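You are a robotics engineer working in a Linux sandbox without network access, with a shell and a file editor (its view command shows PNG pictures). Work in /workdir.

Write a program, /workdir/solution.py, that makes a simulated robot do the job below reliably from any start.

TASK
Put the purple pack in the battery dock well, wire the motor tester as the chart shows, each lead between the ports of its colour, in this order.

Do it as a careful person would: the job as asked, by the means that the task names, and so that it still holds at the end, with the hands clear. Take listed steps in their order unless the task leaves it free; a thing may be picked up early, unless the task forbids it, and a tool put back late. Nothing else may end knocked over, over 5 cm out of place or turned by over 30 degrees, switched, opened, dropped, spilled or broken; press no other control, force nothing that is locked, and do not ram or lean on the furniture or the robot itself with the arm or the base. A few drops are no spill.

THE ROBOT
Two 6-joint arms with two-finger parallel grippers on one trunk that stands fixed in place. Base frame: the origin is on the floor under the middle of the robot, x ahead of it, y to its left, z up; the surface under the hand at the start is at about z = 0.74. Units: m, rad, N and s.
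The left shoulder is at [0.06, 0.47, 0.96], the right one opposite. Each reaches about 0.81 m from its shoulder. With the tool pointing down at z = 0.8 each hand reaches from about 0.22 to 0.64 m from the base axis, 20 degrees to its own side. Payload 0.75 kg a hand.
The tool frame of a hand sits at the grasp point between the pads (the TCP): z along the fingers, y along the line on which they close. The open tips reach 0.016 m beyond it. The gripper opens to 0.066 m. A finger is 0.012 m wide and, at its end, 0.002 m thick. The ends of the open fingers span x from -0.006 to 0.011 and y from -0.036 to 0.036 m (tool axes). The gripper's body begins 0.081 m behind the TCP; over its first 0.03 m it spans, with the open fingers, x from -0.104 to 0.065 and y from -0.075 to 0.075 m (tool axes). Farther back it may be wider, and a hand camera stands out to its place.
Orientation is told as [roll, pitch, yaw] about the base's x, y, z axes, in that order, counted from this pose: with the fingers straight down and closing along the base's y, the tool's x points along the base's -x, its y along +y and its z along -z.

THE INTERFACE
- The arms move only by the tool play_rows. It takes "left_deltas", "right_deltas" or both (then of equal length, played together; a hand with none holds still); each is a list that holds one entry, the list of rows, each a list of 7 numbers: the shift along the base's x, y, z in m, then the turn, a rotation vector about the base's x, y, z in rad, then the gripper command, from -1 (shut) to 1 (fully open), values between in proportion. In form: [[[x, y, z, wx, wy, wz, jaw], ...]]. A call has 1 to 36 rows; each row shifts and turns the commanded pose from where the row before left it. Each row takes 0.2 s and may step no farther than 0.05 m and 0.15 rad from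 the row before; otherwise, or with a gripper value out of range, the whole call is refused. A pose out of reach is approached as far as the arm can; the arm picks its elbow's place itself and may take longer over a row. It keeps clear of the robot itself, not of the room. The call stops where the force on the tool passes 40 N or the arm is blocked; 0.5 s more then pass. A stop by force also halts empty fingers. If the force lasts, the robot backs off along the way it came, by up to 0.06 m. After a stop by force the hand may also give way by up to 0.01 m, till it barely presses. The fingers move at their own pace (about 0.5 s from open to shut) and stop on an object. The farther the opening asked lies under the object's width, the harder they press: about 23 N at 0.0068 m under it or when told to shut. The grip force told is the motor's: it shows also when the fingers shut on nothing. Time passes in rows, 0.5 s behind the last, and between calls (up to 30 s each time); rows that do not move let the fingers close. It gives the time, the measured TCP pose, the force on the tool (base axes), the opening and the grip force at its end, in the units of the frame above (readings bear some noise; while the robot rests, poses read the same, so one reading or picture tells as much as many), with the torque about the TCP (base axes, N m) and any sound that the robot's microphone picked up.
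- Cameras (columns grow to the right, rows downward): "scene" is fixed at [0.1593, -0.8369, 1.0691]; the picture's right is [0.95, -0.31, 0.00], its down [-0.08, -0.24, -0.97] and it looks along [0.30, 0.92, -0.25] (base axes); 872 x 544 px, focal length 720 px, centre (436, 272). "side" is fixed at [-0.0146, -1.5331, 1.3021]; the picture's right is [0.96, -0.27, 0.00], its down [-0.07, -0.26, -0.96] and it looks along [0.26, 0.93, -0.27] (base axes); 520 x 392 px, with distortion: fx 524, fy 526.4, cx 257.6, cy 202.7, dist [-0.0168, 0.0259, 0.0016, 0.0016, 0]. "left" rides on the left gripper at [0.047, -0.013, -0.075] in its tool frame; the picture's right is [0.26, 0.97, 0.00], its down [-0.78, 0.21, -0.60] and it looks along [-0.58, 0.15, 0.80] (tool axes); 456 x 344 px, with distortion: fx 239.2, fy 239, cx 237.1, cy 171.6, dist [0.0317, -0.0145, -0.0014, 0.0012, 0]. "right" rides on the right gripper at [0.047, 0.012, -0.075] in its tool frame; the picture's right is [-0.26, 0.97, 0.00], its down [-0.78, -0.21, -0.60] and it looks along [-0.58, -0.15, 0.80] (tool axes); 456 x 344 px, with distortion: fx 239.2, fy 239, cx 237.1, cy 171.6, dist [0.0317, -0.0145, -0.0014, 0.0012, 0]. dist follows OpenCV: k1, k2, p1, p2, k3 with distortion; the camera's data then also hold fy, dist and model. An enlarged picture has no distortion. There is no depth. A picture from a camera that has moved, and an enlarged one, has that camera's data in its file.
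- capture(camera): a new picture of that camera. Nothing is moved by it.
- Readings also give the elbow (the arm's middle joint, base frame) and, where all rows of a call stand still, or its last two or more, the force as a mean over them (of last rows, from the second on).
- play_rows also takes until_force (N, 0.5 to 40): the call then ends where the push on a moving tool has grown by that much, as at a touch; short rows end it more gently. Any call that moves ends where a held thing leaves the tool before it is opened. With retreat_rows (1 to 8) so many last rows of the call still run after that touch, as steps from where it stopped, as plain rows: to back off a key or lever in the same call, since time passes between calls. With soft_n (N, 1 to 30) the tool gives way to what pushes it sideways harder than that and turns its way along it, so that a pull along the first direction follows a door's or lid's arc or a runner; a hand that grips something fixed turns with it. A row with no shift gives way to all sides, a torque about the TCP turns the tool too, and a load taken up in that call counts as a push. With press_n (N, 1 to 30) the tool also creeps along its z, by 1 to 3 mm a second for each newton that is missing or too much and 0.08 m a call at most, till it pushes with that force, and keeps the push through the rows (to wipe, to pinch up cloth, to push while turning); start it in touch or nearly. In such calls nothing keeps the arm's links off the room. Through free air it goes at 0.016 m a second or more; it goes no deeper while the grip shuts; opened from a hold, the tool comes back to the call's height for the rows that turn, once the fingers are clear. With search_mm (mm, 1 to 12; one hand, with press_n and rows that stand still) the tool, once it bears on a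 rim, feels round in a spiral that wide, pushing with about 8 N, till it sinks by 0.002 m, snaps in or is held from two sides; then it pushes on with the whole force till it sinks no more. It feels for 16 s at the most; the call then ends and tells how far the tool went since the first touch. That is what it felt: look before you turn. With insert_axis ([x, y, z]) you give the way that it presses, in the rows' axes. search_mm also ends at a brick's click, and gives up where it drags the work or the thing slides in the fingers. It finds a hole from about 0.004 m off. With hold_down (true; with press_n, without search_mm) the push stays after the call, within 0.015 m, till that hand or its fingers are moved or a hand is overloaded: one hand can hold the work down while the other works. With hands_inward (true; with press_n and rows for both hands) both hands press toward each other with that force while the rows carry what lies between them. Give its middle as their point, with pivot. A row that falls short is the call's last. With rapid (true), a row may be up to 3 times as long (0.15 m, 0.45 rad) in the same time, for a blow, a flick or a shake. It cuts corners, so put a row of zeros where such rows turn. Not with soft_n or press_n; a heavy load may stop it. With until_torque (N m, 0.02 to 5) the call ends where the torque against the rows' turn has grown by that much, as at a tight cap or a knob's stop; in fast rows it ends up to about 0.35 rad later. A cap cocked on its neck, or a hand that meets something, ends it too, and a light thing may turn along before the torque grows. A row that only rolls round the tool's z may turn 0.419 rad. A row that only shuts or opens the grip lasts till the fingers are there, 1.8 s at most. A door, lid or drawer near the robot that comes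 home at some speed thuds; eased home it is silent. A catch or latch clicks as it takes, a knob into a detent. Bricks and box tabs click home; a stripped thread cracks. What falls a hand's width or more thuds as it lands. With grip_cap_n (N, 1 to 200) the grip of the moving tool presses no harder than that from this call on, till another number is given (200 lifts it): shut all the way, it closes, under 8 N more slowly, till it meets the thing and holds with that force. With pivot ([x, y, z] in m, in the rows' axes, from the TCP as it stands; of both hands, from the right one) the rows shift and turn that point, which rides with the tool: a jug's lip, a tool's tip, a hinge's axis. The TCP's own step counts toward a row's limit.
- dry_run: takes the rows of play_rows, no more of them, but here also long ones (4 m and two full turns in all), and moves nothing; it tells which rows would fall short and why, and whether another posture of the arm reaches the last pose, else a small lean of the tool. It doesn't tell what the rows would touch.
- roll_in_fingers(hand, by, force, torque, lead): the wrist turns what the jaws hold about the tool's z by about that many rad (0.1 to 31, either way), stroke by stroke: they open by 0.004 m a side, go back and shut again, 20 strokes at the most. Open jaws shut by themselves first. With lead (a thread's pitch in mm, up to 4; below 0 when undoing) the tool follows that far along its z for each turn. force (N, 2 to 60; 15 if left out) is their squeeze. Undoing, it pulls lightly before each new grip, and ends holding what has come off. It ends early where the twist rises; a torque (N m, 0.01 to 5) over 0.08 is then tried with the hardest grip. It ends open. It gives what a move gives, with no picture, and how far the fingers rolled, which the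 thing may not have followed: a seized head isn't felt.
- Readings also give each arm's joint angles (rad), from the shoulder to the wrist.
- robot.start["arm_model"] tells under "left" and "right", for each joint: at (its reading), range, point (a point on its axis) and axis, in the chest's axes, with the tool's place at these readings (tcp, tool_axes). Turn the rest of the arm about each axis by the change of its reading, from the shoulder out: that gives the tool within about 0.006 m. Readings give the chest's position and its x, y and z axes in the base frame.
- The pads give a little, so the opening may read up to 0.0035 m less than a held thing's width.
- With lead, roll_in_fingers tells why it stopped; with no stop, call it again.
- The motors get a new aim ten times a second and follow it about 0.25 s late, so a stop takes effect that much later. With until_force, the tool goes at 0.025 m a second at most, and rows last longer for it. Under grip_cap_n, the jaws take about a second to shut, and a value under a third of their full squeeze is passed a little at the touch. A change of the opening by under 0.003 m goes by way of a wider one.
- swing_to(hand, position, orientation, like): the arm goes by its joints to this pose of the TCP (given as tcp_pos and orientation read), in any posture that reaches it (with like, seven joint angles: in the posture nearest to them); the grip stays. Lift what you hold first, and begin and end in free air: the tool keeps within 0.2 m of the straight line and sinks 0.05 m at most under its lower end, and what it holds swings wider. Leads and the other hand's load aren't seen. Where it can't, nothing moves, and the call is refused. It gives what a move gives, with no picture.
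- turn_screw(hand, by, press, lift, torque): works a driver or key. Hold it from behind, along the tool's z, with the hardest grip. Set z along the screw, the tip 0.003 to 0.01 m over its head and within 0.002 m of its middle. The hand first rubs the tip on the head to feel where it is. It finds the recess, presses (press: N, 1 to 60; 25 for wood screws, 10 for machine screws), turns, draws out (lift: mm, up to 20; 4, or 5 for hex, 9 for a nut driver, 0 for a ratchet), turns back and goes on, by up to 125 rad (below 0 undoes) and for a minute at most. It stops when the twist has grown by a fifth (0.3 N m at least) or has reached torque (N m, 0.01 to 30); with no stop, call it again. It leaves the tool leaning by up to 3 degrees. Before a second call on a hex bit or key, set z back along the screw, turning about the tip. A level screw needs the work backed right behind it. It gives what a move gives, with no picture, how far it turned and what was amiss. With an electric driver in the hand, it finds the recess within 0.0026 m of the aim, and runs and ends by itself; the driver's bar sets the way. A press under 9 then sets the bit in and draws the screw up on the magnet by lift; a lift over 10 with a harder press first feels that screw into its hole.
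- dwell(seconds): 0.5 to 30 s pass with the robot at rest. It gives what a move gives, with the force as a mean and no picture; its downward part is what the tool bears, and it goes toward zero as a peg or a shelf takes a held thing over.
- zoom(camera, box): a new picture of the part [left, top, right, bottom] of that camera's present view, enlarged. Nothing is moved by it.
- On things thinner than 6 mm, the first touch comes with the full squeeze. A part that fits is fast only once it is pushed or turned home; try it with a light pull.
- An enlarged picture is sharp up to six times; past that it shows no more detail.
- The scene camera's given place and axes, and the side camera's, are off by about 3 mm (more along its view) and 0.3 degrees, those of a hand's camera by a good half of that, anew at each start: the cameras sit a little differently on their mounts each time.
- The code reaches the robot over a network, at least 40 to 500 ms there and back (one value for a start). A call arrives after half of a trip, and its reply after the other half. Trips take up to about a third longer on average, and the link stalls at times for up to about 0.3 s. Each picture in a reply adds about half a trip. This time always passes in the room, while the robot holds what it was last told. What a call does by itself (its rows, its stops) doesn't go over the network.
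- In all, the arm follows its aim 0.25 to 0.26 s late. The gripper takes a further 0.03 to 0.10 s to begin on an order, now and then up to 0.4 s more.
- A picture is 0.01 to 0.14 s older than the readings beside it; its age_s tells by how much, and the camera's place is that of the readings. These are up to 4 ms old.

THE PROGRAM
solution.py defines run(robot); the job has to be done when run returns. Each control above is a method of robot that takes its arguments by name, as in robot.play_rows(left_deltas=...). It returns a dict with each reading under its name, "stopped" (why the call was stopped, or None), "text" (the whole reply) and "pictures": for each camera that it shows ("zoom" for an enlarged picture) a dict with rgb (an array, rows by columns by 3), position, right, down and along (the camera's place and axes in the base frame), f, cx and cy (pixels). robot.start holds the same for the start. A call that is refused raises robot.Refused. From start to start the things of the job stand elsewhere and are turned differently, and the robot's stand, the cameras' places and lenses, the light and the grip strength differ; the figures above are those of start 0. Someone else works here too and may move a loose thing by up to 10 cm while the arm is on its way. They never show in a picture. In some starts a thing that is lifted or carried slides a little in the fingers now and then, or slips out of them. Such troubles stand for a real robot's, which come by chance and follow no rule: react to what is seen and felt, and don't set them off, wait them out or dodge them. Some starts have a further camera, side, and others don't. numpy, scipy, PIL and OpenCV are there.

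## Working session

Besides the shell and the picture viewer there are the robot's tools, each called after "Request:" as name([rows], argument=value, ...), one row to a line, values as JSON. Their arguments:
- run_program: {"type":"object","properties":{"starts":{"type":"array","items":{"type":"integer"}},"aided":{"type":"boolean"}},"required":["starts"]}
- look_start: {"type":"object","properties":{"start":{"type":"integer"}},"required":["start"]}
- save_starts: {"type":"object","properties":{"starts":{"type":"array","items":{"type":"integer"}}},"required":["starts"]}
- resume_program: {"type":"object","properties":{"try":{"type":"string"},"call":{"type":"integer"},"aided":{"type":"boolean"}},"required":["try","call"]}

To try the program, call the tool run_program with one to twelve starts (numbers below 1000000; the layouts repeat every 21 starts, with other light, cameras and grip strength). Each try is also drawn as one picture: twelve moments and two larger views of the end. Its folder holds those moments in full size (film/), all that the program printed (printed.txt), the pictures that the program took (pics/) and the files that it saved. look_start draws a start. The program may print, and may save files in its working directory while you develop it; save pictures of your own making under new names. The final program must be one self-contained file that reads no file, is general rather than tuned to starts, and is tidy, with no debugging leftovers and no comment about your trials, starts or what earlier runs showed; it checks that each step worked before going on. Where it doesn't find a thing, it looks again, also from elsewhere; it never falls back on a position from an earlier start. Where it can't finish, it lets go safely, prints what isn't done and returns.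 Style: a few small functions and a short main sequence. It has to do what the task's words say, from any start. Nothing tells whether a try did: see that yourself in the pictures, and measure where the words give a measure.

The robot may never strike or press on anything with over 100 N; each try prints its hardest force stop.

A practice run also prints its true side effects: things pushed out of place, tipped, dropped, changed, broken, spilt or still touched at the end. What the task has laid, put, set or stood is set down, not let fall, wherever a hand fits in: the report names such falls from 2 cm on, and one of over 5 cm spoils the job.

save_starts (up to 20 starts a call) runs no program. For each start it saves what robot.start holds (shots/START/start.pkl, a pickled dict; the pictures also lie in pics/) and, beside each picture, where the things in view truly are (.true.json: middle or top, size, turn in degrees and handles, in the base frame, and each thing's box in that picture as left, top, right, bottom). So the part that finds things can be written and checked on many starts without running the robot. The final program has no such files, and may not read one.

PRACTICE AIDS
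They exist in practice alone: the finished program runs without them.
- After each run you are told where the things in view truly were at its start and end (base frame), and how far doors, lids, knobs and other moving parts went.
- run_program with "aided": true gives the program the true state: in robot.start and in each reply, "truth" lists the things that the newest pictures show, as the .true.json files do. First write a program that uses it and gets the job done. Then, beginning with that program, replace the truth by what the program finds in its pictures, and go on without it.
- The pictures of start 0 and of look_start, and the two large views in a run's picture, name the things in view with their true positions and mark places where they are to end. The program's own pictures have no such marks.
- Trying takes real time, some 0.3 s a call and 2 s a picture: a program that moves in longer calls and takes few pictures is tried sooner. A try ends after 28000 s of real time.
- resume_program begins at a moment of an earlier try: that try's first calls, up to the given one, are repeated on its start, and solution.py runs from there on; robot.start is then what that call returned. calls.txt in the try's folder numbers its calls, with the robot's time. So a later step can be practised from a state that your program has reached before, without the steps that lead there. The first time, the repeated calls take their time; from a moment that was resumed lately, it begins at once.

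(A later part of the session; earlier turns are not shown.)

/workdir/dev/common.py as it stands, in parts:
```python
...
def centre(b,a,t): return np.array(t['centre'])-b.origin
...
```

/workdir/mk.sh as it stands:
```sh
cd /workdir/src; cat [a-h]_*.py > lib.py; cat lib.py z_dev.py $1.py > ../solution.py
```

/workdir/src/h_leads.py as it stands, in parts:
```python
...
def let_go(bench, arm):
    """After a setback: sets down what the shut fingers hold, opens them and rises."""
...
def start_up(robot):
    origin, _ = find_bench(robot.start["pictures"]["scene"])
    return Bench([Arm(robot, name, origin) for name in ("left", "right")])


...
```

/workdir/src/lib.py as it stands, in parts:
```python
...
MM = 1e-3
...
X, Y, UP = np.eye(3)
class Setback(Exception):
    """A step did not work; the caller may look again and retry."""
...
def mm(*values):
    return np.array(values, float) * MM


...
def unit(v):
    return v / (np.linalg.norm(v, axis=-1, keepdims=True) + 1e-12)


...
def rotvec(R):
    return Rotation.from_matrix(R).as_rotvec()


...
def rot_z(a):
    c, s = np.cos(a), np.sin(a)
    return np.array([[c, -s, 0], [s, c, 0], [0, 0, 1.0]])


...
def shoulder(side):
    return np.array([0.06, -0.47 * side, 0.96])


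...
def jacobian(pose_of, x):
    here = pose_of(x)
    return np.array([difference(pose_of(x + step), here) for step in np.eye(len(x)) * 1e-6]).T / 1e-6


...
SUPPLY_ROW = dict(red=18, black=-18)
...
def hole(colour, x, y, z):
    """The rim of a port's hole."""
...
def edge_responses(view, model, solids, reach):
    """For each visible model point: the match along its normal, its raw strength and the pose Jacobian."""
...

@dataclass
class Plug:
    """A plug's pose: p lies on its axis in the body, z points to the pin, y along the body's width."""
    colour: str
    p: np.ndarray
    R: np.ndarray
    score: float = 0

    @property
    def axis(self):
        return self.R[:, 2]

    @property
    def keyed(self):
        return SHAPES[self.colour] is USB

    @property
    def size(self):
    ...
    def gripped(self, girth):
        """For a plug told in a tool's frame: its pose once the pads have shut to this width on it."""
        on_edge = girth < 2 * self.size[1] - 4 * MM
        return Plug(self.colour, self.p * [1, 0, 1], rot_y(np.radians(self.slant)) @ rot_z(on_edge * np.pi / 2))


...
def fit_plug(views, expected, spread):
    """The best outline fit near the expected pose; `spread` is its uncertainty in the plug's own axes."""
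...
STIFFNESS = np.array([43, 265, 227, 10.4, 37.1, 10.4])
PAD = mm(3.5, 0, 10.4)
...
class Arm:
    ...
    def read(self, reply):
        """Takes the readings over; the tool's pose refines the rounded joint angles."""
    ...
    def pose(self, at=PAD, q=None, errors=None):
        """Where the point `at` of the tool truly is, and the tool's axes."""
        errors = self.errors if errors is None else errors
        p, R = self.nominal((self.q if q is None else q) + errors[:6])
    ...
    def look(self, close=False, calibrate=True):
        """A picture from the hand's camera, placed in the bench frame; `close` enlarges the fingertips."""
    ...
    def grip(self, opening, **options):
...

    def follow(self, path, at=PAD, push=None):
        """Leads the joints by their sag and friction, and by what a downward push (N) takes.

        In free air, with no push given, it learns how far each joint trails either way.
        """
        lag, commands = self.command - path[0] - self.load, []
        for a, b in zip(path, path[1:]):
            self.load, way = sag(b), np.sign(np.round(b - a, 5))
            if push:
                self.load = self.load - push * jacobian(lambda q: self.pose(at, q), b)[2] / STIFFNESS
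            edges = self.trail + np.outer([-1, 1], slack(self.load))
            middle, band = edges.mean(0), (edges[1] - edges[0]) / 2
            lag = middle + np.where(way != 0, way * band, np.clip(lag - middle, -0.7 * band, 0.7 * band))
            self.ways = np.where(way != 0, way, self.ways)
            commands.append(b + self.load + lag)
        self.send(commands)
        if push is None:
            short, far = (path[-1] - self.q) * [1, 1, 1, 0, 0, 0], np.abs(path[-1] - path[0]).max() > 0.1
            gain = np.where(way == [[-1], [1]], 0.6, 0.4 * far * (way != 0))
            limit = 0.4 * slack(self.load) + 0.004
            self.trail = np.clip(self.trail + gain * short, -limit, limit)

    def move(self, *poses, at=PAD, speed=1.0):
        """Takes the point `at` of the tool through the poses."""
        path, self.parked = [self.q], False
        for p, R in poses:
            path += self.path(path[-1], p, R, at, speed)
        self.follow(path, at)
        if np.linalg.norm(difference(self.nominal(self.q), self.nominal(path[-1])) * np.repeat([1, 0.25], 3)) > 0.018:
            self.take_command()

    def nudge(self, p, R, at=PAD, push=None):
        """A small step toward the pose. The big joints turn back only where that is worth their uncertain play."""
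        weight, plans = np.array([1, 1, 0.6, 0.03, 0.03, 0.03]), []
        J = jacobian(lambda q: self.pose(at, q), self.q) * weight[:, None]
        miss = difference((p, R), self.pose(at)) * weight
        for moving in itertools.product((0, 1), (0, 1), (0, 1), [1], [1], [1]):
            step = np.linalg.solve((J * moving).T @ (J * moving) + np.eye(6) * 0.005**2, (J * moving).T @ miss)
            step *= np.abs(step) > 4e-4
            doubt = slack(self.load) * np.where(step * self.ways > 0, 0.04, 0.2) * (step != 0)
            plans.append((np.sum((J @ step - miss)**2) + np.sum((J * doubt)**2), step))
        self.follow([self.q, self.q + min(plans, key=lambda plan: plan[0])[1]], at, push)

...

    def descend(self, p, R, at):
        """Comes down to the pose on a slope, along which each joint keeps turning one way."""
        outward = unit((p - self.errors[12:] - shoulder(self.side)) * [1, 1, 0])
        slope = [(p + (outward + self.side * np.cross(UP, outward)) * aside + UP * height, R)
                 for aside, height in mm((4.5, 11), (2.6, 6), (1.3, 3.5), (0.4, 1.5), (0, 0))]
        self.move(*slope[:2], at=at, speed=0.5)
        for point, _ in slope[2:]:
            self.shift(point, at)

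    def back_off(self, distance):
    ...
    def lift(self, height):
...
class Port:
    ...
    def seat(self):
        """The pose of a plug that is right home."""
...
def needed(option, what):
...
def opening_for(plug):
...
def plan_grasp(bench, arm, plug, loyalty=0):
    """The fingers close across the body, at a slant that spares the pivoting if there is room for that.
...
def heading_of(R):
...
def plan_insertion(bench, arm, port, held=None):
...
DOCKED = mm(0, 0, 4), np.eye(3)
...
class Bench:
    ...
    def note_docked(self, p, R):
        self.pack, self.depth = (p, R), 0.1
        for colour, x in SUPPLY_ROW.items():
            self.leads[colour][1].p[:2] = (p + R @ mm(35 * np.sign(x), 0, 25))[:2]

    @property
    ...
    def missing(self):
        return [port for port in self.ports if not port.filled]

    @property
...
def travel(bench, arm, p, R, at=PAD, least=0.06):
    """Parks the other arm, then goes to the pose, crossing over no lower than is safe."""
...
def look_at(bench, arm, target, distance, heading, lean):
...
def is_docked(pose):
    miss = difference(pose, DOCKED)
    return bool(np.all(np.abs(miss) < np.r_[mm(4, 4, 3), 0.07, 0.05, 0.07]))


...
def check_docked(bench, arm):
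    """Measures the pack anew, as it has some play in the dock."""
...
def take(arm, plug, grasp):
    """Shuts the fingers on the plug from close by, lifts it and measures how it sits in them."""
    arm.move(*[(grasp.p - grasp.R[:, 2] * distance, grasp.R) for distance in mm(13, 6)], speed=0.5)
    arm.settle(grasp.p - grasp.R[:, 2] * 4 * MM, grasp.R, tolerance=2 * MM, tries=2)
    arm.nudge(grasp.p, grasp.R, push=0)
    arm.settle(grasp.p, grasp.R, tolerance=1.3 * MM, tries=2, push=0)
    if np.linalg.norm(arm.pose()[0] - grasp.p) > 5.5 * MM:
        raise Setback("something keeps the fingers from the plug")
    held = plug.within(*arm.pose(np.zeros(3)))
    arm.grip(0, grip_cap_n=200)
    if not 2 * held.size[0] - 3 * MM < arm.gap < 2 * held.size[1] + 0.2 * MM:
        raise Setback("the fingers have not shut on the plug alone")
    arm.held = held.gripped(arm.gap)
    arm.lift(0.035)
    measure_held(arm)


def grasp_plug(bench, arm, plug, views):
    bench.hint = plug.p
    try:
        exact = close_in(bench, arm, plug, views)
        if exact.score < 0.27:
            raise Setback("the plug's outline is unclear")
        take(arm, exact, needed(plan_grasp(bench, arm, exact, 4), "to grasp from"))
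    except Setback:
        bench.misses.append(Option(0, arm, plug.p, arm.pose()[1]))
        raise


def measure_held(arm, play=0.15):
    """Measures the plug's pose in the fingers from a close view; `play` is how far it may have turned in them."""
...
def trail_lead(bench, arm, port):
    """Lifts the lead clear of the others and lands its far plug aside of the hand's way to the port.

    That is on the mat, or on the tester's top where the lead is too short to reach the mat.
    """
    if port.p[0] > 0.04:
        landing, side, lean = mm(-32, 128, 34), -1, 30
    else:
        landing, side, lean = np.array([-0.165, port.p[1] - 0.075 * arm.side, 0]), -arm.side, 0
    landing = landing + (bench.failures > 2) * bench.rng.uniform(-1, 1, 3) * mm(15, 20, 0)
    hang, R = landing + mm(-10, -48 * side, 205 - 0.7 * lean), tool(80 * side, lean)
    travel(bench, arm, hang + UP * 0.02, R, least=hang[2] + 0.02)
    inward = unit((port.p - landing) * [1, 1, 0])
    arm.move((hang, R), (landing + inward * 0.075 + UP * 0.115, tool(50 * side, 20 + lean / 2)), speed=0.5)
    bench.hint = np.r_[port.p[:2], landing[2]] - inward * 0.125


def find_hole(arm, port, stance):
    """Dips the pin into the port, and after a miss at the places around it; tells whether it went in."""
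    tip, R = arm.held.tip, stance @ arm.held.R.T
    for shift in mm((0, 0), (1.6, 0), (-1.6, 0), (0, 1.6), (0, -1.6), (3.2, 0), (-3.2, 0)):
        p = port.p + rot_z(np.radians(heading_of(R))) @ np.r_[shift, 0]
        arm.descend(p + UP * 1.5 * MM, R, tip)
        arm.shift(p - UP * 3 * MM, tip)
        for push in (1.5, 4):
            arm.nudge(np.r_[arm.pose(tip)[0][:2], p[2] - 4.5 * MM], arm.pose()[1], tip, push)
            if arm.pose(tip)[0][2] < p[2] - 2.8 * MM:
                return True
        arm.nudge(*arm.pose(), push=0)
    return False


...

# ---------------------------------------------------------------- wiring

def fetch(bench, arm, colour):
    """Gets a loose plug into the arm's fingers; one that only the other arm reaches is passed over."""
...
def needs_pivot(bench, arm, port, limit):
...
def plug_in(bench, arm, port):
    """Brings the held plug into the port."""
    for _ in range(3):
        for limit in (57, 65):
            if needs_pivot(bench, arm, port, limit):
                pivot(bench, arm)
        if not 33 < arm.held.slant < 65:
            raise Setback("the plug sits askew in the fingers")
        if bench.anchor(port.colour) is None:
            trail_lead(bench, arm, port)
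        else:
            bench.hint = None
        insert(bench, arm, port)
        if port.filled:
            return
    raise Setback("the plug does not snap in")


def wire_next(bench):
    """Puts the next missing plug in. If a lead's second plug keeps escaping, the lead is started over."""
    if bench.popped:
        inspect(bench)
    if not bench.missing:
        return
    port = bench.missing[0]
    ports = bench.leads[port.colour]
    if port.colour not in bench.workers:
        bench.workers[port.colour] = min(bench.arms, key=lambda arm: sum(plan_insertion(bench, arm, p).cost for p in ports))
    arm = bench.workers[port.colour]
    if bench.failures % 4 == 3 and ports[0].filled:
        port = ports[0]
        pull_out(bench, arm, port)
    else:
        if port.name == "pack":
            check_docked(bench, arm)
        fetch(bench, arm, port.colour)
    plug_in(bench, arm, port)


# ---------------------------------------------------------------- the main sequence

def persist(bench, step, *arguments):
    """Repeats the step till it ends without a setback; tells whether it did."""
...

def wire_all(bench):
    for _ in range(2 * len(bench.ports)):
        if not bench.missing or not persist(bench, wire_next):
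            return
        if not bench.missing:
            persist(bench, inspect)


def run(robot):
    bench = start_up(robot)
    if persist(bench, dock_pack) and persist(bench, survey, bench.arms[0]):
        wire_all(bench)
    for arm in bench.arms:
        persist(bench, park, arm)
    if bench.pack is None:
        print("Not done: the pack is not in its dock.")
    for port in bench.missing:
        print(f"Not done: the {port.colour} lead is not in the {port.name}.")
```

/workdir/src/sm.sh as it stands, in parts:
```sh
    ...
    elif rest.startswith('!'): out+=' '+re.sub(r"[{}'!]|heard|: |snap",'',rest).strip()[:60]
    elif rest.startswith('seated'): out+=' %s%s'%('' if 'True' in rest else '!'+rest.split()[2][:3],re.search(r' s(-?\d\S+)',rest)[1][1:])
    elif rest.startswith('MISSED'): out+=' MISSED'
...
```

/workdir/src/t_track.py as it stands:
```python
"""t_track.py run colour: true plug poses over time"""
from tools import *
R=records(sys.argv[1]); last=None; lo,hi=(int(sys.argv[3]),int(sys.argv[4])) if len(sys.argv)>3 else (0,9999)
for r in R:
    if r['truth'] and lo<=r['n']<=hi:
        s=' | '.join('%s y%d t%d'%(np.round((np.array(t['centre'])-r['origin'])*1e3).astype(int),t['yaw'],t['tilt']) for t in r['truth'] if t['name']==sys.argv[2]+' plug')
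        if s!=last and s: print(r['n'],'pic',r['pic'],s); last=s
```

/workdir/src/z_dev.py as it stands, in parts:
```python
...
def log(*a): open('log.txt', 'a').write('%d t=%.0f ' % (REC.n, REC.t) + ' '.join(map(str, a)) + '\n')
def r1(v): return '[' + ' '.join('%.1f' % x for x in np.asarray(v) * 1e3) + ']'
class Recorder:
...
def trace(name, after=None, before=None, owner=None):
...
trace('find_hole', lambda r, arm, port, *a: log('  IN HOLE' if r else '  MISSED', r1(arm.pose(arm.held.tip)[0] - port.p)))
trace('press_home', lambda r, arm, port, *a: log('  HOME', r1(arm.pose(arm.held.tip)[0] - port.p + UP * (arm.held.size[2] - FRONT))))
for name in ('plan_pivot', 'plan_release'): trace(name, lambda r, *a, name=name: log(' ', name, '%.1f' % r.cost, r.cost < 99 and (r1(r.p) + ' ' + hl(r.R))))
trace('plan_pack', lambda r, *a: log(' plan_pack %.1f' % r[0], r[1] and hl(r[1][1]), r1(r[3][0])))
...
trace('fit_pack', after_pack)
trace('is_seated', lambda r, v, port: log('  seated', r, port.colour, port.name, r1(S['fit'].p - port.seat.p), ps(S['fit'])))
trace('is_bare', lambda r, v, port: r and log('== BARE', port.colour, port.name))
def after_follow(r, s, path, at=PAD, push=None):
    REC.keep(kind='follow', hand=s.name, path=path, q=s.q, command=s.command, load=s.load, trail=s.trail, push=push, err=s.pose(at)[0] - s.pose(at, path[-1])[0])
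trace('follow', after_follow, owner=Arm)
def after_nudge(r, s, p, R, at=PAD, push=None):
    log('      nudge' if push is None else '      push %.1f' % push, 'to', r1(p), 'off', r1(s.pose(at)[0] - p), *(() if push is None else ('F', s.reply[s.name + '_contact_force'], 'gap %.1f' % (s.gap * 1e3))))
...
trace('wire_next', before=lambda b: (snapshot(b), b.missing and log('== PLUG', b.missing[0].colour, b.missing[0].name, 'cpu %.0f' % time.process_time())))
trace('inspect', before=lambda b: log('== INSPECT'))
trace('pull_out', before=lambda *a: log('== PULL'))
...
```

```bash
cd /workdir/src; python3 - <<'E'
import re
def sub(f,a,b,n=1):
    s=open(f).read(); assert s.count(a)>=1,(f,a); assert n==0 or s.count(a)==n,(f,a,s.count(a)); open(f,'w').write(s.replace(a,b))
def between(f,a,b,new):
    s=open(f).read(); i=s.index(a); j=s.index(b,i); open(f,'w').write(s[:i]+new+s[j:])
# ---- arm
sub('d_arm.py','''    def follow(self, path, at=PAD, push=None):
        """Leads the joints by their sag and friction, and by what a downward push (N) takes.
''','''    def follow(self, path, at=PAD, push=None, toward=-UP):
        """Leads the joints by their sag and friction, and by what a push (N) takes.
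''')
sub('d_arm.py','self.load - push * jacobian(lambda q: self.pose(at, q), b)[2] / STIFFNESS','self.load + push * toward @ jacobian(lambda q: self.pose(at, q), b)[:3] / STIFFNESS')
sub('d_arm.py','np.repeat([1, 0.25], 3)) > 0.018','np.repeat([1, 0.5], 3)) > 0.016')
sub('d_arm.py','def nudge(self, p, R, at=PAD, push=None):','def nudge(self, p, R, at=PAD, push=None, toward=-UP):')
sub('d_arm.py','[0])[1]], at, push)','[0])[1]], at, push, toward)')
sub('d_arm.py','''    def descend(self, p, R, at):''','''    def outward(self, p):
        """The level direction from the shoulder to the point."""
        return unit((p - self.errors[12:] - shoulder(self.side)) * [1, 1, 0])

    def descend(self, p, R, at):''')
sub('d_arm.py','outward = unit((p - self.errors[12:] - shoulder(self.side)) * [1, 1, 0])\n        slope','outward = self.outward(p)\n        slope')
# ---- ports
between('e_plan.py','@dataclass\nclass Port','    @property\n    def seat','''@dataclass(eq=False)
class Port:
    """A port, and whether a pin is in it, has been heard to snap in, and has been seen to stand high."""
    name: str
    colour: str
    p: np.ndarray
    filled: bool = False
    snapped: bool = False
    high: bool = False
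    presses: int = 0

    @property
    def done(self):
        return self.filled and self.snapped and not self.high

''')
sub('f_job.py','''        self.pack, self.depth = (p, R), 0.1
        for colour, x in SUPPLY_ROW.items():
            self.leads[colour][1].p[:2] = (p + R @ mm(35 * np.sign(x), 0, 25))[:2]
''','''        self.pack, self.depth = ((p + R @ mm(0, 0, 25)) * [1, 1, 0] + DOCKED[0], rot_z(rotvec(R)[2])), 0.1
        for colour, x in SUPPLY_ROW.items():
            self.leads[colour][1].p[:2] = (p + R @ mm(35 * np.sign(x), 0, 25))[:2]
''')
sub('f_job.py','''        return [port for port in self.ports if not port.filled]
''','''        """The ports that still need a plug, or another push on it."""
        return [port for port in self.ports if not port.filled or not port.done and port.presses < 4]
''')
sub('g_pack.py','np.r_[mm(4, 4, 3), 0.07, 0.05, 0.07]','np.r_[mm(5, 4, 3), 0.09, 0.11, 0.07]')
# ---- leads
f='h_leads.py'
sub(f,'"""Shuts the fingers on the plug from close by, lifts it and measures how it sits in them."""','"""Shuts the fingers on the plug from close by."""')
sub(f,'''    arm.held = held.gripped(arm.gap)
    arm.lift(0.035)
    measure_held(arm)
''','''    return held.gripped(arm.gap)
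''')
sub(f,'''        take(arm, exact, needed(plan_grasp(bench, arm, exact, 4), "to grasp from"))
''','''        arm.held = take(arm, exact, needed(plan_grasp(bench, arm, exact, 4), "to grasp from"))
        arm.lift(0.035)
        measure_held(arm)
''')
sub(f,'landing + inward * 0.075 + UP * 0.115','landing + inward * 0.075 + UP * 0.1')
between(f,'def find_hole','# ---------------------------------------------------------------- wiring','''def find_hole(arm, port, R):
    """Dips the pin into the port, and after a miss at the places around it; tells whether it went in."""
    tip = arm.held.tip
    for shift in mm((0, 0), (1.6, 0), (-1.6, 0), (0, 1.6), (0, -1.6), (3.2, 0), (-3.2, 0)):
        p = port.p + rot_z(np.radians(heading_of(R))) @ np.r_[shift, 0]
        arm.descend(p + UP * 1.5 * MM, R, tip)
        arm.shift(p - UP * 3 * MM, tip)
        for push in (1.5, 4):
            arm.nudge(np.r_[arm.pose(tip)[0][:2], p[2] - 4.5 * MM], arm.pose()[1], tip, push)
            if arm.pose(tip)[0][2] < p[2] - 2.8 * MM:
                return True
        arm.nudge(*arm.pose(), push=0)
    return False


def drive(arm, port, tip, R, step, force):
    """One step of the pin down the port, or up if negative; gives how far it went and how far it is off centre.

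    Friction in the joints turns a push toward the shoulder, which would cock the plug.
    So the force leans against that, and against any drift.
    """
    before = arm.pose(tip)[0]
    toward = np.sign(step) * (0.3 * arm.outward(before) - UP) + np.clip((port.p - before) * [150, 150, 0], -0.4, 0.4)
    arm.nudge(np.r_[port.p[:2], before[2] - step], R, tip, force, toward)
    after = arm.pose(tip)[0]
    return np.sign(step) * (before[2] - after[2]), np.linalg.norm((after - port.p)[:2])


def slide(arm, port, tip, R, step, arrived):
    """Drives the pin harder step by step till it has arrived or is stuck; gives the last force."""
    force = 2
    for _ in range(24):
        went, drift = drive(arm, port, tip, R, step, force)
        if arrived() or force > 16 or drift > 5.5 * MM:
            break
        force = force + 2.5 if went < MM else max(force - 2, 1) if went > 3.5 * MM else force
    return force


def press_home(arm, port, held, R):
    """Pushes the plug till it snaps in and on to the bottom, and lets go while still bearing on it."""
    arm.heard.discard("snap")
    force = slide(arm, port, held.tip, R, 2.5 * MM, lambda: "snap" in arm.heard)
    drive(arm, port, held.tip, R, 1.5 * MM, min(force + 2.5, 17))
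    port.snapped, port.high, port.presses = port.snapped or "snap" in arm.heard, False, port.presses + 1
    arm.nudge(*arm.pose(), push=2.5)
    arm.grip(held.girth + 7 * MM)
    arm.back_off(0.045)


def insert(bench, arm, port):
    """Plugs the held plug in and lets go of it; if it misses the hole, it stays in the fingers."""
    stance = needed(plan_insertion(bench, arm, port, arm.held), "to plug in from").R @ arm.held.R
    R = stance @ arm.held.R.T
    for offset in mm((-45, 0, 24), (0, 0, 22)):
        travel(bench, arm, port.p + rot_z(np.radians(heading_of(R))) @ offset, R, at=arm.held.tip, least=0.05)
        arm.look()
    measure_held(arm)
    if needs_pivot(bench, arm, port, 65):
        return
    arm.move((port.p + UP * 11 * MM, stance @ arm.held.R.T), at=arm.held.tip, speed=0.4)
    measure_held(arm, 0.05)
    held, R = arm.held, stance @ arm.held.R.T
    if find_hole(arm, port, R):
        arm.held, port.filled, port.snapped, port.presses = None, True, False, 0
        press_home(arm, port, held, R)
    else:
        arm.lift(0.03)
        measure_held(arm, 0.25)


def take_seated(bench, arm, port):
    """Shuts the fingers on the plug in a port; gives its pose in them, and the tool's axes."""
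    port.filled = False
    grasp = plan_insertion(bench, arm, port)
    port.filled, arm.opening = True, opening_for(port.seat)
    for distance in (0.06, 0.03):
        travel(bench, arm, needed(grasp, "to reach the plug from").p - grasp.R[:, 2] * distance, grasp.R, least=0.07)
        arm.look()
    return take(arm, port.seat, grasp), grasp.R


def pull_out(bench, arm, port):
    """Eases a plug out of its port again."""
    held, R = take_seated(bench, arm, port)

    def is_out():
        return arm.pose(held.tip)[0][2] > port.p[2] + 2 * MM

    slide(arm, port, held.tip, R, -2.5 * MM, is_out)
    if not is_out():
        press_home(arm, port, held, R)
        raise Setback("the plug does not come out")
    arm.held, port.filled = held, False
    arm.heard.discard("pop")
    arm.lift(0.02)
    measure_held(arm)


def seen_high(view, port):
    """Whether the view shows the plug standing high in its port; None if it does not show it clearly."""
    plug = fit_plug([view], port.seat, np.r_[mm(0.6, 0.6, 3), 0.02, 0.02, 0.03])
    rise = plug.p[2] - port.seat.p[2]
    return rise > (2.8 if plug.keyed else 1.8) * MM if plug.score > 0.26 and rise > -2.5 * MM else None


def is_bare(view, port):
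    match = edge_responses(view, np.array(hole(port.colour, *port.p / MM)), [], 3)[0]
    return match.max(1).sum() > 3.5


def inspect_ports(bench, arm, ports):
    """Looks at the plugs in neighbouring ports from one side after another; gives those that stay unseen."""
    verdicts = {port: [] for port in ports}
    for heading, lean in ((25, 30), (-40, 25), (0, 35), (50, 15), (-20, 10)):
        if ports:
            look_at(bench, arm, np.mean([port.seat.p for port in ports], 0), 0.1, heading, lean)
            view = arm.look(close=True)
            for port in ports:
                port.filled = not is_bare(view, port)
                verdicts[port].append(seen_high(view, port))
                port.high = verdicts[port].count(True) > 1
            ports = [port for port in ports if port.filled and not port.high and False not in verdicts[port]]
    return ports


def inspect(bench, ports):
    """Checks on the plugs, and on all after a pop. A pop that no bare hole explains is blamed on the unseen."""
    unseen, ports = [], [port for port in (bench.ports if bench.popped else ports) if port.filled]
    for arm, y in zip(bench.arms, (0.247, 0.046)):
        unseen += inspect_ports(bench, arm, [port for port in ports if abs(port.p[1] - y) < 0.1])
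    for port in unseen if bench.popped and all(port.filled and not port.high for port in ports) else []:
        port.filled = False
    for port in ports if bench.popped else []:
        port.snapped &= not port.high
    for arm in bench.arms:
        arm.heard.clear()
    bench.hint = None


''')
between(f,'def wire_next','# ---------------------------------------------------------------- the main','''def wire_next(bench):
    """Brings the next missing plug home. If a lead's second plug keeps escaping, the lead is started over."""
    if bench.popped:
        inspect(bench, bench.ports)
    port = bench.missing[0]
    lead = bench.leads[port.colour]
    partner = lead[port is lead[0]]
    if port.colour not in bench.workers:
        bench.workers[port.colour] = min(bench.arms, key=lambda arm: sum(plan_insertion(bench, arm, p).cost for p in lead))
    arm = bench.workers[port.colour]
    if port.filled:
        press_home(arm, port, *take_seated(bench, arm, port))
    elif bench.failures % 4 == 3 and partner.filled and partner.name != "pack":
        pull_out(bench, arm, partner)
        plug_in(bench, arm, partner if port.name == "pack" else port)
    else:
        if port.name == "pack":
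            check_docked(bench, arm)
        fetch(bench, arm, port.colour)
        plug_in(bench, arm, port)


''')
sub(f,'raise Setback("the plug does not snap in")','raise Setback("the plug does not find its hole")')
between(f,'def wire_all','def run(','''def wire_all(bench):
    """Wires the leads in their order; checks each as it is finished, a doubtful plug at once, and all at the end."""
    for _ in range(3 * len(bench.ports)):
        lead = bench.leads[bench.missing[0].colour]
        if not persist(bench, wire_next):
            return
        if all(port.filled for port in lead) or not any(port.done for port in lead):
            persist(bench, inspect, lead if bench.missing else bench.ports)
        if not bench.missing:
            return


''')
sub(f,'''    for port in bench.missing:
        print(f"Not done: the {port.colour} lead is not in the {port.name}.")''','''    for port in bench.ports:
        if not port.done:
            print(f"Not done: the {port.colour} lead is not home in the {port.name}.")''')
# ---- dev traces
f='z_dev.py'
between(f,"trace('press_home'","for name in ('plan_pivot'","trace('slide', lambda r, arm, port, tip, R, step, *a: log('  HOME' if step > 0 else '  OUT', r, r1(arm.pose(tip)[0] - port.p)))\ntrace('press_home', lambda r, arm, port, *a: port.snapped or log('== NOSNAP'))\ntrace('take_seated', before=lambda *a: log('== REGRIP'))\n")
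sub(f,"trace('is_seated', lambda r, v, port: log('  seated', r,","trace('seen_high', lambda r, v, port: log('  seated', {None: 'unseen', True: 'HIGH', False: 'True'}[r],")
sub(f,"def after_follow(r, s, path, at=PAD, push=None):","def after_follow(r, s, path, at=PAD, push=None, toward=None):")
sub(f,"def after_nudge(r, s, p, R, at=PAD, push=None):","def after_nudge(r, s, p, R, at=PAD, push=None, toward=None):")
sub(f,"before=lambda b: log('== INSPECT')","before=lambda b, *a: log('== I')")
sub('sm.sh',"('' if 'True' in rest else '!'+rest.split()[2][:3],","('' if 'True' in rest else '!^'['HIGH' in rest]+rest.split()[2][:3],")
E
grep -n "Setback" d_arm.py | head -3; sh /workdir/mk.sh x6; python3 -c "import ast;ast.parse(open('/workdir/solution.py').read())"; python3 -m pyflakes lib.py 2>&1 | head; cat x8.py | head -30; ls ../dev | head -30
```

```text
138:                raise Setback(stop)
python3.13: No module named pyflakes
def run(robot):
    robot = Recorder(robot); bench = start_up(robot); arm = bench.arms[1]
    persist(bench, dock_pack)
    rng = np.random.default_rng(int(abs(robot.start['left_tcp_pos'][0]) * 1e4))
    for k in range(4):
        if bench.pack is None: break
        pose = bench.pack; bench.pack = None
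        goal = mm(rng.uniform(-25, 25), -(12, 25, 40, 60)[k] * rng.uniform(.7, 1.2), 24), rot_z(rng.uniform(-1, 1) * (.1, .3, .7, .9)[k])
        cost, grip, way = plan_carry(bench, arm, pose, goal)
        log('== DROP', r1(goal[0]), np.degrees(rotvec(goal[1])).round(), cost)
        try:
            grasp_pack(bench, arm, pose, *grip)
            arm.move(*[(p + R @ grip[0], R @ grip[1]) for p, R in way], speed=0.7)
            arm.grip(FULL_OPENING); arm.lift(0.05)
        except Setback: let_go(bench, arm)
        arm.look()
        log('== TRUE', [(r1(np.array(t['centre']) - REC.origin), t['yaw'] + 90, t['tilt']) for t in REC.truth if 'pack' in t['name']])
        for f in range(2):
            try: dock_pack(bench); break
            except Setback:
                if arm.opening == 0: let_go(bench, arm)
        log('== DOCKED', bench.pack is not None)
ba.py
base.py
common.py
common_old.py
core.py
core_old.py
e1.py
e2.py
e3.py
e4.py
e5.py
e6.py
e7.py
e8.py
e9.py
jl.py
kin.py
loc.py
old13
old18
old20
old25
old30
stiff.py
stiff2.py
t_bench.py
ut.py
views.pkl
```

```bash
cd /workdir/src; python3 - <<'E'
def sub(f,a,b,n=1):
    s=open(f).read(); assert s.count(a)>=1,(f,a); assert n==0 or s.count(a)==n,(f,a,s.count(a)); open(f,'w').write(s.replace(a,b))
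f='h_leads.py'
sub(f,'''    for port in unseen if bench.popped and all(port.filled and not port.high for port in ports) else []:
        port.filled = False
    for port in ports if bench.popped else []:
        port.snapped &= not port.high
''','''    for port in unseen if bench.popped and all(port.done for port in ports) else []:
        port.high = True
''')
sub(f,'A pop that no bare hole explains is blamed on the unseen.','A pop that nothing explains is blamed on those that stay unseen.')
sub(f,'''    port.snapped, port.high, port.presses = port.snapped or "snap" in arm.heard, False, port.presses + 1
''','''    port.snapped, port.high = port.snapped or "snap" in arm.heard, False
''')
sub(f,'''    return take(arm, port.seat, grasp), grasp.R
''','''    try:
        return take(arm, port.seat, grasp), grasp.R
    finally:
        port.filled = arm.gap > MM
''')
sub(f,'''        inspect(bench, bench.ports)
    port = bench.missing[0]
''','''        inspect(bench, bench.ports)
    if not bench.missing:
        return
    port = bench.missing[0]
''')
sub(f,'''    if port.filled:
        press_home(arm, port, *take''','''    if port.filled:
        port.retries += 1
        press_home(arm, port, *take''')
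sub(f,'port.snapped, port.presses = None','port.snapped, port.retries = None')
sub('e_plan.py','presses: int','retries: int')
sub('f_job.py','port.presses < 4','port.retries < 3')
E
cat > x9.py <<'E'
def run(robot):
    robot = Recorder(robot); bench = start_up(robot)
    low = int(abs(robot.start['left_tcp_pos'][0]) * 1e4) % 2
    if low:
        persist(bench, dock_pack)
    persist(bench, survey, bench.arms[0])
    if not low: persist(bench, survey, bench.arms[1])
    bench.leads = {c: bench.leads[c] for c in (('red', 'black') if low else ('white', 'orange'))}
    def redo(bench, lead):
        arm = bench.workers[lead[0].colour]; pull_out(bench, arm, lead[0]); plug_in(bench, arm, lead[lead[1].name != 'pack'])
    for lead in bench.leads.values():
        persist(bench, wire_next)
        try: redo(bench, lead)
        except Setback:
            for arm in bench.arms:
                if arm.opening == 0: let_go(bench, arm)
        while not all(p.done for p in lead) and persist(bench, wire_next): pass
        persist(bench, inspect, lead)
        for p in lead: p.high = True
        persist(bench, wire_next); persist(bench, wire_next)
        persist(bench, inspect, lead)
E
sh /workdir/mk.sh x9
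```

```text
(no output)
```

Request:
run_program(starts=[59,55,58,45], aided=true)

```text
start 59: the program crashed; ended at 81 s after 38 calls; force stops 0; side effects: rig white lead a is still touched; picture: runs/031_start59/film.png
truly, at the start (base frame, m): purple pack middle [0.456, -0.315, 0.752], turned -90.0 degrees; battery dock well top [0.492, -0.202, 0.744], turned -90.0 degrees; blue lead middle [0.372, 0.173, 0.743]; blue plug middle [0.371, 0.289, 0.746], turned -1.0 degrees; blue plug middle [0.366, 0.056, 0.746], turned 179.0 degrees; yellow lead middle [0.392, -0.257, 0.743]; yellow plug middle [0.396, -0.14, 0.746], turned -4.0 degrees; yellow plug middle [0.382, -0.373, 0.746], turned 176.0 degrees; orange lead middle [0.382, 0.012, 0.743]; orange plug middle [0.406, 0.126, 0.746], turned -14.0 degrees; orange plug middle [0.351, -0.1, 0.746], turned 166.0 degrees; white lead middle [0.307, -0.209, 0.743]; white plug middle [0.31, -0.095, 0.744], turned -3.0 degrees; white plug middle [0.297, -0.323, 0.744], turned 177.0 degrees; red lead middle [0.229, 0.036, 0.743]; red plug middle [0.227, 0.15, 0.746], turned -1.0 degrees
truly, at the end (base frame, m): purple pack middle [0.456, -0.315, 0.752], turned -90.0 degrees; battery dock well top [0.492, -0.202, 0.744], turned -90.0 degrees; blue lead middle [0.372, 0.173, 0.743]; blue plug middle [0.371, 0.289, 0.746], turned -1.0 degrees; blue plug middle [0.366, 0.056, 0.746], turned 179.0 degrees; yellow lead middle [0.392, -0.257, 0.743]; yellow plug middle [0.396, -0.14, 0.746], turned -4.0 degrees; yellow plug middle [0.382, -0.373, 0.746], turned 176.0 degrees; orange lead middle [0.382, 0.012, 0.743]; orange plug middle [0.406, 0.126, 0.746], turned -14.0 degrees; orange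 plug middle [0.351, -0.1, 0.746], turned 166.0 degrees; white lead middle [0.304, -0.206, 0.758]; white plug middle [0.308, -0.094, 0.777], turned -4.0 degrees; white plug middle [0.297, -0.318, 0.745], turned 178.0 degrees; red lead middle [0.229, 0.036, 0.743]; red plug middle [0.227, 0.15, 0.746], turned -1.0 degrees
Traceback (most recent call last):
  File "solution.py", line 1936, in run
    persist(bench, wire_next)
    ~~~~~~~^^^^^^^^^^^^^^^^^^
  File "solution.py", line 1771, in persist
    step(bench, *arguments)
    ~~~~^^^^^^^^^^^^^^^^^^^
  File "solution.py", line 1842, in g
    r = f(*a, **kw)
  File "solution.py", line 1761, in wire_next
    plug_in(bench, arm, port)
    ~~~~~~~^^^^^^^^^^^^^^^^^^
  File "solution.py", line 1726, in plug_in
    pivot(bench, arm)
    ~~~~~^^^^^^^^^^^^
  File "solution.py", line 1492, in pivot
    pose = needed(plan_pivot(bench, arm, bench.anchor(arm.held.colour)), "to pivot in")
                  ~~~~~~~~~~^^^^^^^^^^^^^^^^^^^^^^^^^^^^^^^^^^^^^^^^^^^
  File "solution.py", line 1842, in g
    r = f(*a, **kw)
  File "solution.py", line 1069, in plan_pivot
    edges += [(bench.pack[0] + mm(-47.5, 0, 25), 0), (bench.pack[0] + mm(-15, -23, 25), 90)]
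               ~~~~~~~~~~^^^
TypeError: 'NoneType' object is not subscriptable

start 55: the program ran to its end; ended at 523 s after 431 calls; force stops 0; side effects: none; picture: runs/031_start55/film.png
truly, at the start (base frame, m): purple pack middle [0.601, -0.231, 0.752], turned -53.0 degrees; battery dock well top [0.492, -0.152, 0.744], turned -90.0 degrees; blue lead middle [0.393, 0.185, 0.743]; blue plug middle [0.386, 0.301, 0.746], turned 2.0 degrees; blue plug middle [0.393, 0.068, 0.746], turned -178.0 degrees; yellow lead middle [0.388, -0.139, 0.743]; yellow plug middle [0.399, -0.023, 0.746], turned -7.0 degrees; yellow plug middle [0.372, -0.254, 0.746], turned 173.0 degrees; orange lead middle [0.357, 0.248, 0.743]; orange plug middle [0.372, 0.364, 0.746], turned -9.0 degrees; orange plug middle [0.337, 0.134, 0.746], turned 171.0 degrees; white lead middle [0.415, -0.228, 0.743]; white plug middle [0.408, -0.114, 0.744], turned 2.0 degrees; white plug middle [0.416, -0.342, 0.744], turned -178.0 degrees; red lead middle [0.269, 0.212, 0.743]; red plug middle [0.256, 0.326, 0.746], turned 5.0 degrees
truly, at the end (base frame, m): purple pack middle [0.491, -0.151, 0.756], turned -90.0 degrees; battery dock well top [0.492, -0.152, 0.744], turned -90.0 degrees; blue lead middle [0.394, 0.183, 0.743]; blue plug middle [0.386, 0.299, 0.746], turned 2.0 degrees; blue plug middle [0.401, 0.066, 0.746], turned -173.0 degrees; yellow lead middle [0.389, -0.14, 0.743]; yellow plug middle [0.398, -0.024, 0.746], turned -3.0 degrees; yellow plug middle [0.371, -0.256, 0.746], turned 174.0 degrees; orange lead middle [0.386, 0.206, 0.743]; orange plug middle [0.373, 0.322, 0.746], turned 6.0 degrees; orange plug middle [0.387, 0.09, 0.746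], turned 179.0 degrees; white lead middle [0.421, -0.238, 0.743]; white plug middle [0.409, -0.125, 0.744], turned 5.0 degrees; white plug middle [0.416, -0.351, 0.744], turned 176.0 degrees; red lead middle [0.534, -0.094, 0.812]; red plug middle [0.526, -0.151, 0.781], turned -47.0 degrees
Setback in wire_next: something keeps the fingers from the plug

start 58: the program ran to its end; ended at 530 s after 436 calls; force stops 0; side effects: none; picture: runs/031_start58/film.png
truly, at the start (base frame, m): purple pack middle [0.55, -0.266, 0.752], turned -77.0 degrees; battery dock well top [0.542, -0.152, 0.744], turned -90.0 degrees; blue lead middle [0.428, 0.223, 0.743]; blue plug middle [0.434, 0.339, 0.746], turned -4.0 degrees; blue plug middle [0.417, 0.107, 0.746], turned 176.0 degrees; yellow lead middle [0.448, -0.19, 0.743]; yellow plug middle [0.461, -0.074, 0.746], turned -8.0 degrees; yellow plug middle [0.429, -0.305, 0.746], turned 172.0 degrees; orange lead middle [0.365, 0.235, 0.743]; orange plug middle [0.381, 0.35, 0.746], turned -9.0 degrees; orange plug middle [0.343, 0.12, 0.746], turned 171.0 degrees; white lead middle [0.386, -0.148, 0.743]; white plug middle [0.372, -0.035, 0.744], turned 6.0 degrees; white plug middle [0.394, -0.262, 0.744], turned -174.0 degrees; red lead middle [0.329, 0.151, 0.743]; red plug middle [0.332, 0.265, 0.746], turned -3.0 degrees
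truly, at the end (base frame, m): purple pack middle [0.541, -0.153, 0.756], turned -90.0 degrees; battery dock well top [0.542, -0.152, 0.744], turned -90.0 degrees; blue lead middle [0.43, 0.221, 0.743]; blue plug middle [0.434, 0.337, 0.746], turned -4.0 degrees; blue plug middle [0.421, 0.104, 0.746], turned 175.0 degrees; yellow lead middle [0.454, -0.191, 0.743]; yellow plug middle [0.462, -0.075, 0.746], turned 1.0 degrees; yellow plug middle [0.429, -0.304, 0.746], turned 170.0 degrees; orange lead middle [0.365, 0.235, 0.743]; orange plug middle [0.381, 0.35, 0.746], turned -9.0 degrees; orange plug middle [0.343, 0.12, 0.746], turned 171.0 degrees; white lead middle [0.388, -0.148, 0.743]; white plug middle [0.372, -0.035, 0.744], turned 7.0 degrees; white plug middle [0.394, -0.262, 0.744], turned -176.0 degrees; red lead middle [0.583, -0.095, 0.812]; red plug middle [0.576, -0.153, 0.781], turned -48.0 degrees
Setback in dock_pack: the pack is not where it was

start 45: the program ran to its end; ended at 1508 s after 844 calls; force stops 0; side effects: none; picture: runs/031_start45/film.png
truly, at the start (base frame, m): purple pack middle [0.466, -0.238, 0.752], turned 43.0 degrees; battery dock well top [0.492, -0.102, 0.744], turned -90.0 degrees; blue lead middle [0.393, 0.28, 0.743]; blue plug middle [0.392, 0.397, 0.746], turned -1.0 degrees; blue plug middle [0.389, 0.164, 0.746], turned 179.0 degrees; yellow lead middle [0.385, -0.033, 0.743]; yellow plug middle [0.39, 0.083, 0.746], turned -4.0 degrees; yellow plug middle [0.373, -0.149, 0.746], turned 176.0 degrees; orange lead middle [0.313, 0.262, 0.743]; orange plug middle [0.325, 0.378, 0.746], turned -7.0 degrees; orange plug middle [0.294, 0.147, 0.746], turned 173.0 degrees;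 white lead middle [0.356, -0.164, 0.743]; white plug middle [0.346, -0.05, 0.744], turned 3.0 degrees; white plug middle [0.359, -0.278, 0.744], turned -177.0 degrees; red lead middle [0.262, 0.198, 0.743]; red plug middle [0.285, 0.31, 0.746], turned -13.0 degrees
truly, at the end (base frame, m): purple pack middle [0.491, -0.102, 0.756], turned -90.0 degrees; battery dock well top [0.492, -0.102, 0.744], turned -90.0 degrees; blue lead middle [0.393, 0.28, 0.743]; blue plug middle [0.392, 0.397, 0.746], turned -1.0 degrees; blue plug middle [0.389, 0.164, 0.746], turned 179.0 degrees; yellow lead middle [0.389, -0.034, 0.743]; yellow plug middle [0.39, 0.082, 0.746], turned -3.0 degrees; yellow plug middle [0.374, -0.149, 0.746], turned 168.0 degrees; orange lead middle [0.313, 0.262, 0.743]; orange plug middle [0.325, 0.378, 0.746], turned -7.0 degrees; orange plug middle [0.294, 0.147, 0.746], turned 173.0 degrees; white lead middle [0.36, -0.163, 0.743]; white plug middle [0.351, -0.049, 0.744], turned 5.0 degrees; white plug middle [0.359, -0.277, 0.744], turned -179.0 degrees; red lead middle [0.524, -0.046, 0.808]; red plug middle [0.511, -0.011, 0.786], turned 177.0 degrees
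Setback in wire_next: no plug within reach
Setback in wire_next: no plug within reach
Setback in wire_next: no plug within reach
Setback in wire_next: no pose to grasp from
Setback in wire_next: the plug is not where it was
Setback in wire_next: no pose to grasp from
Setback in wire_next: the plug is not where it was
Setback in wire_next: no pose to grasp from
Setback in wire_next: no pose to grasp from
```

```bash
cd /workdir/src; sh sm.sh 031 | cut -c1-1300; grep -h "HOME\|OUT" ../runs/031_start5[58]/log.txt | awk '{print $3,$4,$5,$6,$7}' | tr '\n' ';'
```

```text
-- 031_start45
PACK@15  || red t@55 l-lay rp s56 d1  == PULL == REGRIP pop s51 d1  | red p@167 **no plug within reach@202** | red p@202 **no plug within reach@238** | red p@238 **no plug within reach@274** | red p@274 == PULL == REGRIP pop s50 d1  | red p@314 r **no pose to grasp from@352** | red p@352 r **the plug is not where it was@390** | red p@390 r **no pose to grasp from@398** | red p@398 == PULL == REGRIP pop s49 d1  | red p@437 r **the plug is not where it was@475** | red p@475 r **no pose to grasp from@483** | red p@483 r **no pose to grasp from@521** | red p@521 == PULL == REGRIP pop s49 d1  | red p@562 r s51 d1  == I .31 .49 | red t@602 == REGRIP | red p@623 == REGRIP == I .35 .55 || black t@647 rp s59 d1  == PULL == REGRIP pop s51 d1  | black p@739 rp s54 d1  == I .29 .34 | black t@798 == REGRIP | black p@819 == REGRIP == I !bla.23 .33 .51 t=1507
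-- 031_start55
PACK@15  || red t@56 rp s54 d1  == PULL == REGRIP pop s51 d1  | red p@146 r **something keeps the fingers from the plug@162** | red p@162 rp s64 d1  == I .39 .53 | red t@220 == REGRIP | red p@239 == REGRIP == I .36 .59 || black t@262 rp s52 d1  == PULL == REGRIP pop s48 d1  | black p@352 r s54 d1  == I .27 .34 | black t@391 == REGRIP | black p@410 == REGRIP == I .36 .33 t=523
-- 031_start58
PACK@15  **the pack is not where it was@19**PACK@31  || red t@69 rp s54 d1  == PULL == REGRIP pop s52 d1  | red p@161 rp s59 d1  == I .47 .53 | red t@219 == REGRIP | red p@238 == REGRIP == I .47 .51 || black t@260 r s54 d1  == PULL == REGRIP pop s50 d1  | black p@334 rp s54 d1  == I .37 .39 | black t@391 == REGRIP | black p@412 == REGRIP == I .30 .51 t=530
-- 031_start59
 || white t@26 l t=81
HOME 9.5 [0.7 0.5 -8.9];OUT 2.5 [1.3 -0.1 2.7];HOME 4.5 [0.2 0.5 -8.7];HOME 4.5 [-0.3 0.1 -8.5];HOME 17.0 [-0.1 0.8 -9.5];HOME 17.0 [0.0 0.6 -9.5];HOME 9.5 [-0.3 0.3 -8.2];OUT 2 [0.8 3.1 8.4];HOME 4.5 [0.3 0.4 -8.6];HOME 4.5 [0.2 -0.3 -8.9];HOME 17.0 [-0.1 0.8 -9.2];HOME 17.0 [-0.3 0.6 -9.6];HOME 4.5 [-0.3 -0.0 -8.4];OUT 5.0 [2.1 -2.2 3.4];HOME 7.0 [-0.0 0.1 -8.9];HOME 7.0 [-0.4 -0.3 -8.5];HOME 17.0 [-0.2 1.0 -8.4];HOME 17.0 [0.2 0.5 -8.7];HOME 7.0 [0.3 0.0 -8.7];OUT 2.5 [1.0 0.1 2.3];HOME 4.5 [0.1 0.4 -7.9];HOME 9.5 [0.1 -0.5 -9.5];HOME 17.0 [-0.2 0.8 -9.0];HOME 17.0 [0.1 0.9 -9.3];
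```

```bash
cd /workdir/src; python3 t_track.py 031_45 red 100 570 | awk 'NR==1{p=$0} {k=$4 $5 $6; if (k!=q) print; q=k}' | cut -c1-50 | awk '{printf "%s; ", $0}' | cut -c1-3500; echo; grep -h "found" ../runs/031_start5[58]/log.txt | cut -c1-90 | awk '$1>146 && $1<166'
```

```text
100 pic 27 [-82 101  20] y-179 t50; 101 pic 27 [-101  100   62] y-179 t50; 103 pic 28 [-175   68  224] y102 t55; 104 pic 28 [-98  49  99] y131 t35; 105 pic 28 [-29  94  77] y-180 t4; 106 pic 29 [-29  93  77] y-180 t4; 107 pic 29 [16 92 76] y-180 t4; 110 pic 31 [18 91 66] y180 t1; 111 pic 32 [18 91 65] y180 t1; 112 pic 32 [17 96 60] y-180 t0; 113 pic 32 [17 96 59] y-180 t1; 114 pic 32 [16 92 54] y-180 t0; 115 pic 32 [17 92 54] y-179 t2; 117 pic 32 [17 92 53] y-180 t2; 118 pic 32 [17 92 52] y180 t2; 119 pic 32 [18 92 50] y180 t2; 120 pic 32 [17 91 50] y179 t2; 121 pic 32 [18 91 50] y179 t2; 122 pic 32 [18 91 46] y179 t2; 137 pic 34 [18 92 46] y178 t2; 138 pic 34 [19 92 46] y179 t2; 139 pic 34 [18 93 51] y178 t2; 140 pic 34 [18 93 54] y178 t3; 141 pic 34 [19 93 58] y178 t3; 142 pic 34 [18 93 76] y178 t3; 143 pic 35 [18 92 75] y178 t3; 144 pic 35 [-175   67  224] y100 t49; 145 pic 35 [-97  48  98] y129 t30; 146 pic 35 [-30  91  77] y179 t1; 147 pic 36 [-29  92  77] y179 t1; 148 pic 36 [16 91 76] y179 t1; 151 pic 38 [17 90 62] y179 t0; 153 pic 39 [17 94 60] y179 t1; 155 pic 39 [17 94 59] y179 t1; 156 pic 39 [18 92 56] y179 t1; 157 pic 39 [18 92 54] y179 t1; 158 pic 39 [18 92 52] y179 t1; 159 pic 39 [18 92 51] y179 t1; 160 pic 39 [18 92 50] y179 t1; 161 pic 39 [18 91 50] y178 t2; 163 pic 39 [18 91 46] y178 t3; 165 pic 39 [19 91 46] y177 t4; 167 pic 39 [18 91 46] y177 t3; 284 pic 92 [18 92 46] y177 t2; 286 pic 92 [18 93 48] y178 t2; 287 pic 92 [18 93 49] y178 t2; 288 pic 92 [18 93 55] y177 t2; 289 pic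 92 [19 92 58] y177 t3; 290 pic 92 [17 89 71] y177 t4; 292 pic 93 [-188   58  223] y97 t49; 293 pic 93 [-110   40   99] y128 t30; 294 pic 93 [-28  94  80] y177 t1; 296 pic 94 [15 92 75] y178 t0; 299 pic 96 [18 93 68] y178 t1; 300 pic 97 [18 93 69] y178 t1; 301 pic 97 [15 95 59] y178 t1; 302 pic 97 [16 94 58] y178 t1; 303 pic 97 [18 92 58] y178 t1; 304 pic 97 [18 92 56] y178 t1; 305 pic 97 [18 92 55] y178 t1; 306 pic 97 [18 92 52] y177 t1; 307 pic 97 [18 92 51] y178 t0; 308 pic 97 [18 92 49] y178 t1; 310 pic 97 [18 92 47] y177 t1; 311 pic 97 [18 91 46] y176 t2; 407 pic 139 [18 92 46] y177 t1; 409 pic 139 [18 93 50] y177 t3; 410 pic 139 [18 93 55] y177 t3; 411 pic 139 [19 94 58] y176 t2; 412 pic 139 [17 93 77] y176 t2; 414 pic 140 [-174   77  225] y97 t47; 415 pic 140 [-94  56  99] y128 t28; 416 pic 140 [-28  91  78] y178 t2; 418 pic 141 [17 93 76] y178 t2; 421 pic 143 [17 91 66] y177 t1; 422 pic 144 [17 92 66] y177 t1; 423 pic 144 [16 96 60] y178 t1; 424 pic 144 [16 93 56] y178 t1; 425 pic 144 [17 92 55] y178 t2; 428 pic 144 [17 92 52] y178 t2; 429 pic 144 [17 92 51] y178 t2; 431 pic 144 [18 92 50] y177 t2; 432 pic 144 [18 92 47] y178 t2; 433 pic 144 [18 91 47] y177 t2; 434 pic 144 [18 91 46] y177 t2; 531 pic 186 [18 92 46] y179 t2; 532 pic 186 [19 92 46] y179 t2; 533 pic 186 [18 93 50] y178 t2; 534 pic 186 [18 93 53] y178 t2; 535 pic 186 [19 92 56] y178 t2; 536 pic 186 [17 95 59] y178 t2; 537 pic 186 [17 97 79] y178 t2; 538 pic 187 [16 96 78] y178 t2; 539 pic 187 [-189   75  222] y99 t49; 540 pic 187 [-109   53   97] y129 t29; 541 pic 187 [-29  93  79] y179 t1; 543 pic 188 [17 93 78] y179 t1; 544 pic 189 [18 93 77] y179 t1; 546 pic 190 [17 92 66] y179 t1; 547 pic 191 [17 92 65] y179 t1; 548 pic 191 [17 94 61] y179 t1; 550 pic 191 [17 94 60] y179 t1; 551 pic 191 [17 93 58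] y179 t1; 552 pic 191 [18 92 55] y179 t1; 553 pic 191 [18 91 53] y178 t2; 554 pic 191 [18 91 51] y179 t2; 555 pic 191 [18 92 50] y179 t1; 556 pic 191 [18 91 50] y179 t2; 557 pic 1

152 t=198   found [-81.7 65.0 7.7] az-173 dip-0 s0.62 err [5.2 0.4 -1.5] 173d | [-42.1 64.
154 t=200   found [-81.2 64.8 7.8] az-172 dip-0 s0.63 err [5.8 0.2 -1.4] 173d | [-58.8 63.
156 t=204   found [-80.6 64.4 4.3] az-177 dip-0 s0.63 err [6.4 -0.2 -4.9] 170d | [-58.6 64
```

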